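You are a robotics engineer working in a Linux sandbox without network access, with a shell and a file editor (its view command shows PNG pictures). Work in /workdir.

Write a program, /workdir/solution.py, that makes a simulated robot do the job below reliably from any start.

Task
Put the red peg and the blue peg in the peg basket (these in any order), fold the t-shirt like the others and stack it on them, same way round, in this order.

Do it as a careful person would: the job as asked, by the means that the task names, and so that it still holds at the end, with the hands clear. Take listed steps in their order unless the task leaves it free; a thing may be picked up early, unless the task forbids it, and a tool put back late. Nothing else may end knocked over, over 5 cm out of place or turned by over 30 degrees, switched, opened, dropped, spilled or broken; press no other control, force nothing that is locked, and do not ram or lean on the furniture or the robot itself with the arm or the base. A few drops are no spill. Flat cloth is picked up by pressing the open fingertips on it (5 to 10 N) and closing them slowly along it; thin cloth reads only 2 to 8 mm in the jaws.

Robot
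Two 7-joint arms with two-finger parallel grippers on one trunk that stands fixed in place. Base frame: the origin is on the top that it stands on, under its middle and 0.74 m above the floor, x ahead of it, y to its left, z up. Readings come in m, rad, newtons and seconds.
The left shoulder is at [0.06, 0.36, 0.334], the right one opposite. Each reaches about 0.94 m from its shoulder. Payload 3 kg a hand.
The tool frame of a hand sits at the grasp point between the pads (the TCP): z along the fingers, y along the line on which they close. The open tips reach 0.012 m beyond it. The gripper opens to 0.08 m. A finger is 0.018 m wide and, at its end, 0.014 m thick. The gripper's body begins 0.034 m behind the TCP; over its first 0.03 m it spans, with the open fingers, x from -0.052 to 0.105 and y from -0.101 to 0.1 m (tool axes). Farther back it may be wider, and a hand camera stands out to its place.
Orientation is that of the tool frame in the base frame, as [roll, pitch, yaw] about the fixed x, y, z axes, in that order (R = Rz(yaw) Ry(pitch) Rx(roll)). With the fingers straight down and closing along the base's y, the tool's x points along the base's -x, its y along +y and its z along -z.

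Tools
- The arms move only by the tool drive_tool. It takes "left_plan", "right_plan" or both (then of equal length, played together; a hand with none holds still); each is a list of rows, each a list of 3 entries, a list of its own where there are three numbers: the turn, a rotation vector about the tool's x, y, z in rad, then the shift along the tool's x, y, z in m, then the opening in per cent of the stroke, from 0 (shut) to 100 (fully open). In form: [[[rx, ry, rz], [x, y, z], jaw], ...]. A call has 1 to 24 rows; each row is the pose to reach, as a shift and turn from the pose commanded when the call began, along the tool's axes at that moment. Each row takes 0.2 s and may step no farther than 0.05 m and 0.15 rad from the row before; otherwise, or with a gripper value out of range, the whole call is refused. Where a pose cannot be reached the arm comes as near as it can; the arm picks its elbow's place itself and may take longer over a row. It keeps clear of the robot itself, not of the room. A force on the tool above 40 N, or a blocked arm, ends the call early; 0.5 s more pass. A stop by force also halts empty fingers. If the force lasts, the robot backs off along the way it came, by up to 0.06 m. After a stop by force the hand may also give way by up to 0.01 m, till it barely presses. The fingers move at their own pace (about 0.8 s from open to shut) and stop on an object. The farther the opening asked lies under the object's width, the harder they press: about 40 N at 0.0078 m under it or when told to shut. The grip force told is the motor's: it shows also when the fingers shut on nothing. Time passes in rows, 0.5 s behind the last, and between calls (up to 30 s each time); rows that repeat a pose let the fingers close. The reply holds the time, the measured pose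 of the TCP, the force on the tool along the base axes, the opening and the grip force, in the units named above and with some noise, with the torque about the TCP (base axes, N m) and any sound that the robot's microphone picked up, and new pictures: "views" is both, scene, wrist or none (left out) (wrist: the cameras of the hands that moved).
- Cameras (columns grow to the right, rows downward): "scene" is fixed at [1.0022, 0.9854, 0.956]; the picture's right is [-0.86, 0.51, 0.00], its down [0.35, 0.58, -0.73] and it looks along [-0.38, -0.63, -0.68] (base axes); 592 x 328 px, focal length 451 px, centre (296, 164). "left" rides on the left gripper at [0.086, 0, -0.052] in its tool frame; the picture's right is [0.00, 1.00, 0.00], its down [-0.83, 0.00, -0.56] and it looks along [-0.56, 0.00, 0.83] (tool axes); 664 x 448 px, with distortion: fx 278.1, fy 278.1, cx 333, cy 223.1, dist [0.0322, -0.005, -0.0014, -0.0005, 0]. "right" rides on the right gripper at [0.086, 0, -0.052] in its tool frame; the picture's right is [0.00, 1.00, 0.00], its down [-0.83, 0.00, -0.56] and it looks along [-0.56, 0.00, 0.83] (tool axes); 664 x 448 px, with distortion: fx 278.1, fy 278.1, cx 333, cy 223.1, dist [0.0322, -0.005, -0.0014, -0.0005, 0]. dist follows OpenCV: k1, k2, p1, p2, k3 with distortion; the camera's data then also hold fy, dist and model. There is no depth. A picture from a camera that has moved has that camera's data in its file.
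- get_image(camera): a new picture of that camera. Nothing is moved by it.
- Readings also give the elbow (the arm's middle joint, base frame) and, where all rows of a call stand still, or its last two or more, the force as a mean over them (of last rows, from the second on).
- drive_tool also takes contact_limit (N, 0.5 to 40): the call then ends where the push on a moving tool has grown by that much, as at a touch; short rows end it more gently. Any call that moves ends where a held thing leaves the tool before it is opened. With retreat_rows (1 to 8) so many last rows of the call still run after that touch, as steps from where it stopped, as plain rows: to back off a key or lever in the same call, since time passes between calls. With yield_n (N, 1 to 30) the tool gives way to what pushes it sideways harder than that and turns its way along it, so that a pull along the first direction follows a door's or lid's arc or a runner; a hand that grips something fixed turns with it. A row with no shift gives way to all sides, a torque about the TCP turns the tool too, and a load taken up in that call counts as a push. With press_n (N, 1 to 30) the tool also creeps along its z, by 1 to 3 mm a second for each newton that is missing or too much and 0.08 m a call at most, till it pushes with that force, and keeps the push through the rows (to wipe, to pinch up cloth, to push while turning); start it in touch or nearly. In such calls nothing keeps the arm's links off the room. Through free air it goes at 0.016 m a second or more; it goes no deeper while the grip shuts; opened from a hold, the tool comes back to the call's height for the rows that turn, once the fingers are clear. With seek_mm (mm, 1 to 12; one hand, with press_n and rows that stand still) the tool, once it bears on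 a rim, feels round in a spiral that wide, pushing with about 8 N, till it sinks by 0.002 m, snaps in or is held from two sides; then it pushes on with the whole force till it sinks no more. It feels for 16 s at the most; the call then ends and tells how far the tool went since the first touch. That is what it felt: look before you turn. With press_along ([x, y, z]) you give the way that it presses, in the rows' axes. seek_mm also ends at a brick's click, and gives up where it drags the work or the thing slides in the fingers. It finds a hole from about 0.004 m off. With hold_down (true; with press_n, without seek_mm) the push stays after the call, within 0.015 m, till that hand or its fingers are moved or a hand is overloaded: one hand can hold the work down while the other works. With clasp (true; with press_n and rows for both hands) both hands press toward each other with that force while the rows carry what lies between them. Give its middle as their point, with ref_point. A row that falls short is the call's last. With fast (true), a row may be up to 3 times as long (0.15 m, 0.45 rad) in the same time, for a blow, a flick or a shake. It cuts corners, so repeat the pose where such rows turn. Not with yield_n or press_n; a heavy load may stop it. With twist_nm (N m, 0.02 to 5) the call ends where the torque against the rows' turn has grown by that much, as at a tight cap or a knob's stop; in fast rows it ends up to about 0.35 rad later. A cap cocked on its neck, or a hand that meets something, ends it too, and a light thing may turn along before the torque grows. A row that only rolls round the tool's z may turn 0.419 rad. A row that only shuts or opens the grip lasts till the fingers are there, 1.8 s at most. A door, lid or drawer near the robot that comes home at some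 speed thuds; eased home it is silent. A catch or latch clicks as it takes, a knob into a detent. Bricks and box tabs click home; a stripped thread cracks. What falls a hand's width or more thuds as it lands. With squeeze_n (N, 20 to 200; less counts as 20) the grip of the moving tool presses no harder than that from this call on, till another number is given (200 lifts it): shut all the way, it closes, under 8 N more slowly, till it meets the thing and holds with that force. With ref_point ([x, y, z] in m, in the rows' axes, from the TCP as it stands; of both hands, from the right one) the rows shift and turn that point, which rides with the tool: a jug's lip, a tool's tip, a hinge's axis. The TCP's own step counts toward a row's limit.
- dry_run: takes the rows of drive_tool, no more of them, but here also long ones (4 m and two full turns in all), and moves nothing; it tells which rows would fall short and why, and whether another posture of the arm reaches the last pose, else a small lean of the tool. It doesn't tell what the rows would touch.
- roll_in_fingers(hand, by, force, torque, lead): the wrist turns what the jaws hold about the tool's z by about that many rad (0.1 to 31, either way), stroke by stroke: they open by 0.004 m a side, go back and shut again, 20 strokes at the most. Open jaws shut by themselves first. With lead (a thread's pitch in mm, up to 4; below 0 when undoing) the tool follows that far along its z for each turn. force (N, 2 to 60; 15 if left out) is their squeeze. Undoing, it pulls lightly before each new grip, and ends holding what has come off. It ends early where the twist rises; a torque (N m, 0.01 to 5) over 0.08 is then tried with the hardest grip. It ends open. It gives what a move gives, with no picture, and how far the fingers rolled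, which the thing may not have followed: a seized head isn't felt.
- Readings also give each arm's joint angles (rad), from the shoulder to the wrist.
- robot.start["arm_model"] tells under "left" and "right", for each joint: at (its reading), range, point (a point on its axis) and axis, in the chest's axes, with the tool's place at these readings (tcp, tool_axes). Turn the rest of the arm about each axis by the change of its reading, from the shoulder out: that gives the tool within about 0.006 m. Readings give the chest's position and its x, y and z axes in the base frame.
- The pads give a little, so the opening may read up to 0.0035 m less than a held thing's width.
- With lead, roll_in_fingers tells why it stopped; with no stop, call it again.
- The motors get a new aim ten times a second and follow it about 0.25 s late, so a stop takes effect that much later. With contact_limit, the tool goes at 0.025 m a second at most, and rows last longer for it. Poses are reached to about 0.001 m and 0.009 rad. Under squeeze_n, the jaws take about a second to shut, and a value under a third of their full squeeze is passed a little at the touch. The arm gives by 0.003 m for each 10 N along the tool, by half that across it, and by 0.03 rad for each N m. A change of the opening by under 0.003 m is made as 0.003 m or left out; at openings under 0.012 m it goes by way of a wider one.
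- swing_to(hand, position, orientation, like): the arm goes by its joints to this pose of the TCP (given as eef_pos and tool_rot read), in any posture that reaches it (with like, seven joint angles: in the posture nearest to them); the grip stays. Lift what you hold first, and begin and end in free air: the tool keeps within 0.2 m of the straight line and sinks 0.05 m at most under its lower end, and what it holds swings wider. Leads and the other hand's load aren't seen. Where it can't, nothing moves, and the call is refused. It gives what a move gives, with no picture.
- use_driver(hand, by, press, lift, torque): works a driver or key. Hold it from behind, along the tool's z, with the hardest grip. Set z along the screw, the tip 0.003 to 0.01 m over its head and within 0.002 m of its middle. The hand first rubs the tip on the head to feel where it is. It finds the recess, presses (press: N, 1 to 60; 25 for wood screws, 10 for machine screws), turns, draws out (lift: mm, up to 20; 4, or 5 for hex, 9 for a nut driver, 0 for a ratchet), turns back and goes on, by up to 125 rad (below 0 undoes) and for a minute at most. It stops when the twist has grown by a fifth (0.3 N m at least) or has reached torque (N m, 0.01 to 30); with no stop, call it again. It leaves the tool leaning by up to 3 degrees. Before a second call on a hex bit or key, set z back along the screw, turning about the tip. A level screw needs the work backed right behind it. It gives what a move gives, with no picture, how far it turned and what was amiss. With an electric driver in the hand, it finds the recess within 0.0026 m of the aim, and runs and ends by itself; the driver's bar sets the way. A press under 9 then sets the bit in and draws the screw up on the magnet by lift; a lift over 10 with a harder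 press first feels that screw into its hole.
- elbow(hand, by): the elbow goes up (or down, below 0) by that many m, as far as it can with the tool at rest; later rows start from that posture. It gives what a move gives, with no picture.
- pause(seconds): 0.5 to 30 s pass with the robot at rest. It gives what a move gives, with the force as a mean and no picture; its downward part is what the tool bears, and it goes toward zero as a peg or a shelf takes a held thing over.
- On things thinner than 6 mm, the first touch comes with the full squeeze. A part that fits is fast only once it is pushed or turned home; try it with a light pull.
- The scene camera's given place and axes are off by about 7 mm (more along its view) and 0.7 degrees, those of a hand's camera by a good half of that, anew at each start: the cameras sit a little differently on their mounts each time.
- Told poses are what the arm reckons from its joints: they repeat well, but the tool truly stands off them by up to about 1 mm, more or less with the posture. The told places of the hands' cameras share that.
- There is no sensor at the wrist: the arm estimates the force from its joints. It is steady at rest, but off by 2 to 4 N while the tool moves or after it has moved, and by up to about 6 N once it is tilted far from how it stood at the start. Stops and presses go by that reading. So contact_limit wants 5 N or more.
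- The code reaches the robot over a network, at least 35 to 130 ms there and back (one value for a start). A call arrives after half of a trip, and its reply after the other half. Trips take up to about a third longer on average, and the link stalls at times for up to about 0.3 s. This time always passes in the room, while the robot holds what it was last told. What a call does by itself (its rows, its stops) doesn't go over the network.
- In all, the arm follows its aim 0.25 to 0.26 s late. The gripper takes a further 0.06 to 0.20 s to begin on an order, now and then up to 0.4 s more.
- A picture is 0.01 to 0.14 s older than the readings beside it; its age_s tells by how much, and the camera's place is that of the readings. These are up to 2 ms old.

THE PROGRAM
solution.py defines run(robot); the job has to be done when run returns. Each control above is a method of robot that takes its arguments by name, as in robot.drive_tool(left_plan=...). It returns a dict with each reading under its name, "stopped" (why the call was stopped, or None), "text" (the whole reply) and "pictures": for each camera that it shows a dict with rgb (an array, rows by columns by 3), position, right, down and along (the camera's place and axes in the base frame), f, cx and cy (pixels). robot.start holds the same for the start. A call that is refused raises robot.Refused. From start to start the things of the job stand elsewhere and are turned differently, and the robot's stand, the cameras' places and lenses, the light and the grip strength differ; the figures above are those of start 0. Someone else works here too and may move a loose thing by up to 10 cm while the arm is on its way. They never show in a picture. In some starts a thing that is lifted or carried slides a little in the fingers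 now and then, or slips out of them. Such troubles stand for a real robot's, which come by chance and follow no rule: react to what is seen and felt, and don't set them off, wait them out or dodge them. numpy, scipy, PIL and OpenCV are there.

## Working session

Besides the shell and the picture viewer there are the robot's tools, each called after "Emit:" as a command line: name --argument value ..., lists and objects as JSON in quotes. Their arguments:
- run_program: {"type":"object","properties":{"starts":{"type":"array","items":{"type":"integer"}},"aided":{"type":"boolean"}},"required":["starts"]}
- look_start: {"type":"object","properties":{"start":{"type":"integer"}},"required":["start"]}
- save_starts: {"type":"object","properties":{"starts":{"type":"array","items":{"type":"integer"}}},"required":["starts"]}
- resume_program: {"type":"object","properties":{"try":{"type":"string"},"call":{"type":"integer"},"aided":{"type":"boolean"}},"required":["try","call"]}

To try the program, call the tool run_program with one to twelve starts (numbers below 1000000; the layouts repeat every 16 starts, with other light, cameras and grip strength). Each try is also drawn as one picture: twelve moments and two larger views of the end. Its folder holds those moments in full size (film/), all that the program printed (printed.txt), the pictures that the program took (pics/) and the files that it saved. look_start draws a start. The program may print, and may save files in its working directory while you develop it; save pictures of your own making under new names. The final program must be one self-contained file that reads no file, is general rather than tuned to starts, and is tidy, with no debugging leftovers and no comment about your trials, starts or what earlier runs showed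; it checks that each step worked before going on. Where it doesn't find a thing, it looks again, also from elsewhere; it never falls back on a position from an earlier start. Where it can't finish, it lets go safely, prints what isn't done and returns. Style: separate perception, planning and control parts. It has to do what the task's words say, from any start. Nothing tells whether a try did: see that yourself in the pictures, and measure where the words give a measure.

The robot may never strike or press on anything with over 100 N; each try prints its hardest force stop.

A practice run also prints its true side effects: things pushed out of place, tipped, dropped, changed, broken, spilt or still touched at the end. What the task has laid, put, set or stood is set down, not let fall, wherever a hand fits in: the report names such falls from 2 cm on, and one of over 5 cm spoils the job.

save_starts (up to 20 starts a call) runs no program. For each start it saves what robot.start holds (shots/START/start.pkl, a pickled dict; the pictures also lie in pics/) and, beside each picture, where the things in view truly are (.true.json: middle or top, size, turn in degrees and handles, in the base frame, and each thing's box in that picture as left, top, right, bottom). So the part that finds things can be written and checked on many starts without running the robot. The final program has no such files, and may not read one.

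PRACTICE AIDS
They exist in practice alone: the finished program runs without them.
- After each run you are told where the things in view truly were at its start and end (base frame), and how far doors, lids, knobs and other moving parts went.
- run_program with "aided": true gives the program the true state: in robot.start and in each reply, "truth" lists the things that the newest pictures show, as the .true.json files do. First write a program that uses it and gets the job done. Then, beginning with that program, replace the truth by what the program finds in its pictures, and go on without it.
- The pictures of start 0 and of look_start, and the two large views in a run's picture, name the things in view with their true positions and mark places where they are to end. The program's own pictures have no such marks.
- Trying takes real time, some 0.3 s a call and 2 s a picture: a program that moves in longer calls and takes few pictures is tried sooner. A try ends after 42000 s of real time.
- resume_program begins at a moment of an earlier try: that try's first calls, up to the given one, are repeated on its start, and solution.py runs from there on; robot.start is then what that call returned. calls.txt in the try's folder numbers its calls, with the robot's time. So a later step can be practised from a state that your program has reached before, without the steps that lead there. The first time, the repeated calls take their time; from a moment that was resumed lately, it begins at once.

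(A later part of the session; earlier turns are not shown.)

View /workdir/view/a.png

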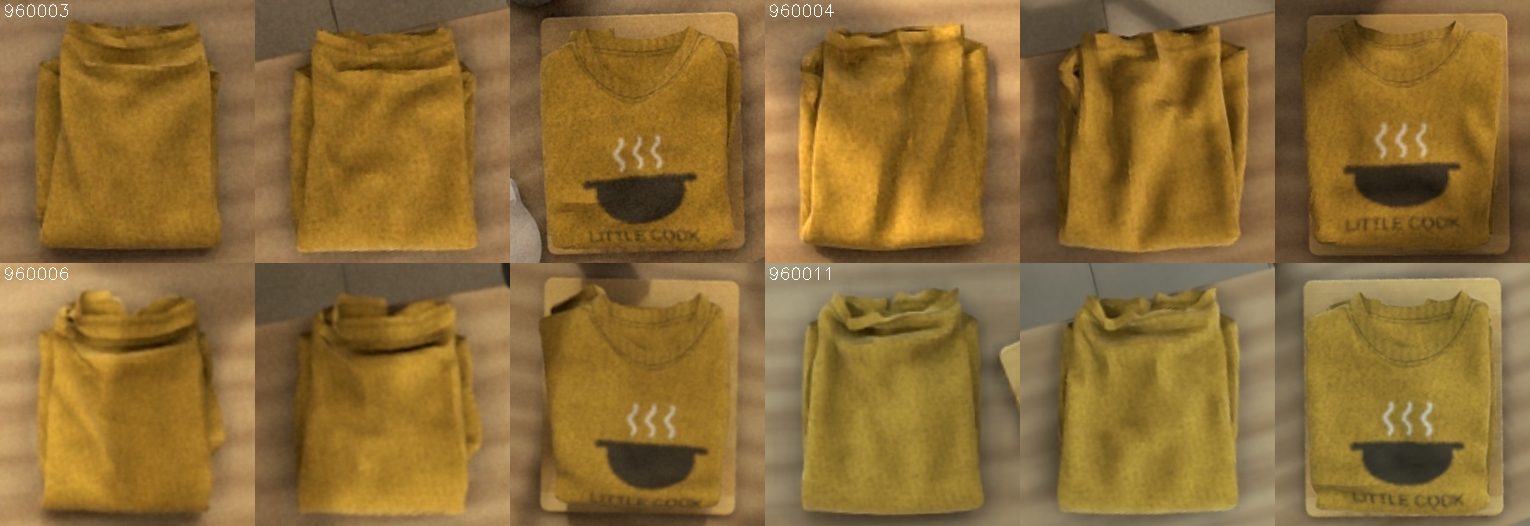

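View /workdir/view/b.png

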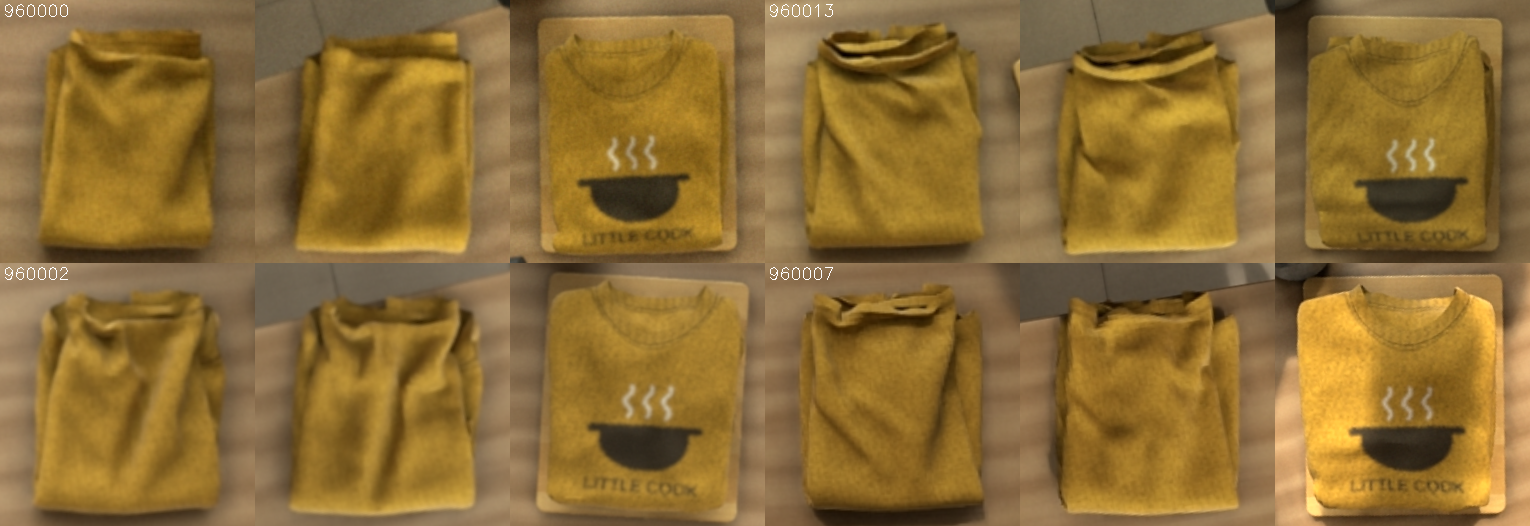

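View /workdir/runs/074_start960006/film.png

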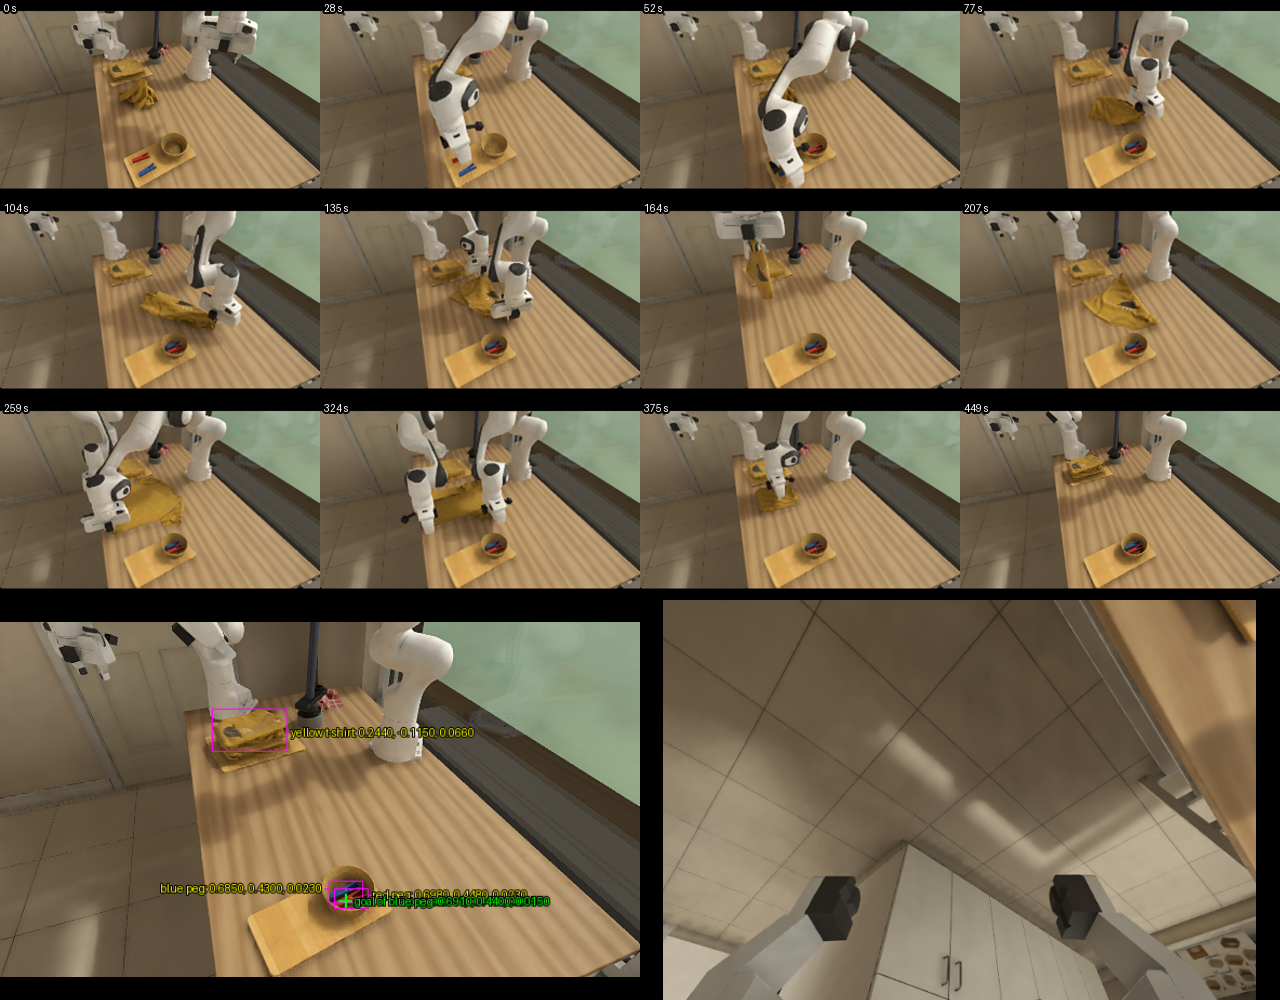

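```bash
cd /workdir; cmp solution.py runs/074_start960006/solution.py && echo same_as_run; grep -n "open(\|pickle\|truth\|imwrite\|\.save(" solution.py; grep -n -i "trial\|earlier run\|start [0-9]\|debug\|TODO" solution.py; grep -n "^import\|^from\|print(" solution.py; for r in runs/074_* runs/073_start912016 runs/073_start912029; do echo "== $r"; cat $r/printed.txt; grep -n -i "force\b.*above\|stopped.*force\|thud\|slid\|left the\|leaves" $r/calls.txt | cut -c1-220 | head -8; done; head -5 runs/074_start960004/calls.txt | cut -c1-250; cut -d' ' -f5- runs/074_start960007/calls.txt | sed 's/[0-9.]\+/N/g' | sort | uniq -c | sort -rn | cut -c1-200 | head -30
```

```text
same_as_run
6:import contextlib
7:import itertools
8:from dataclasses import dataclass, field, replace
10:import cv2
11:import numpy as np
12:from scipy import ndimage, optimize, signal, stats
13:from scipy.spatial.transform import Rotation
1200:    print("setback:", str(setback)[:120])
1563:            print("setback: the shirt does not lie square on the pile")
1576:            print("setback:", setback)
1578:        print("Not done: the pegs are not in the basket and the t-shirt is not folded.")
1589:        print(f"Not done: the {colour} peg is not in the basket.")
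1591:        print("Not done: the t-shirt does not lie neatly folded on the pile.")
== runs/074_start960000
== runs/074_start960002
== runs/074_start960003
== runs/074_start960004
== runs/074_start960006
== runs/074_start960007
setback: the bundle is not of the others' size and shape
== runs/074_start960011
setback: the left hand holds nothing
== runs/074_start960013
setback: the bundle is not of the others' size and shape
setback: the bundle is not of the others' size and shape
setback: the bundle is not of the others' size and shape
setback: the left hand holds nothing
== runs/073_start912016
== runs/073_start912029
1 5.0 s drive_tool
2 6.2 s swing_to
3 6.3 s get_image
4 9.4 s drive_tool
5 9.5 s get_image
    557 
```

```bash
cd /workdir; OUT=a python3 dev/endpics.py 073_start912016 073_start912029; python3 - <<'E'
from PIL import Image
import glob
rs=sorted(glob.glob('/workdir/runs/074_*'))
W=Image.new('RGB',(640*2,356*4))
for i,r in enumerate(rs):
    W.paste(Image.open(r+'/film.png').crop((0,622,640,978)),(640*(i%2),356*(i//2)))
W.save('/workdir/view/ends074.png'); print(rs)
E
```

```text
073_start912016 171_left.png 195_left.png pile a -0.113 0.113 b -0.100 0.105 | stack a -0.119 0.121 b -0.105 0.100 print off [0.002 0.002] mis 0.010
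073_start912029 172_left.png 196_left.png pile a -0.113 0.113 b -0.101 0.105 | stack a -0.123 0.124 b -0.096 0.101 print off [-0.001  0.004] mis 0.010
['/workdir/runs/074_start960000', '/workdir/runs/074_start960002', '/workdir/runs/074_start960003', '/workdir/runs/074_start960004', '/workdir/runs/074_start960006', '/workdir/runs/074_start960007', '/workdir/runs/074_start960011', '/workdir/runs/074_start960013']
```

View /workdir/view/ends074.png

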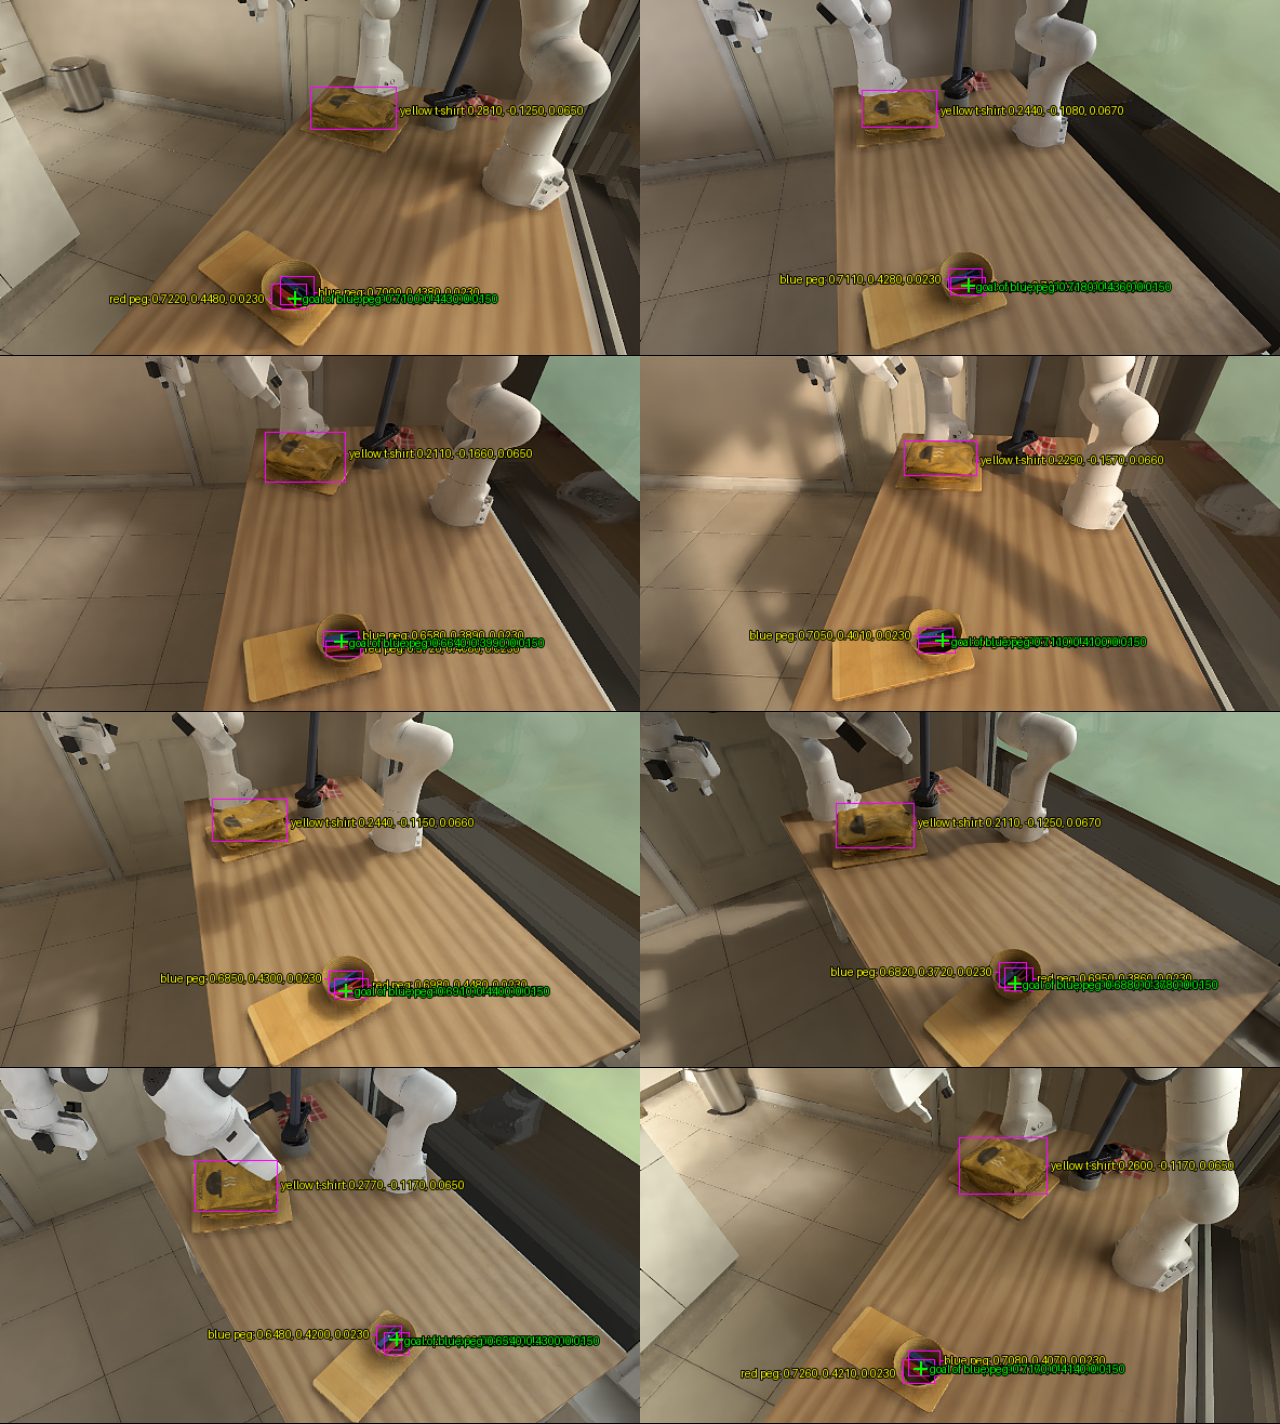

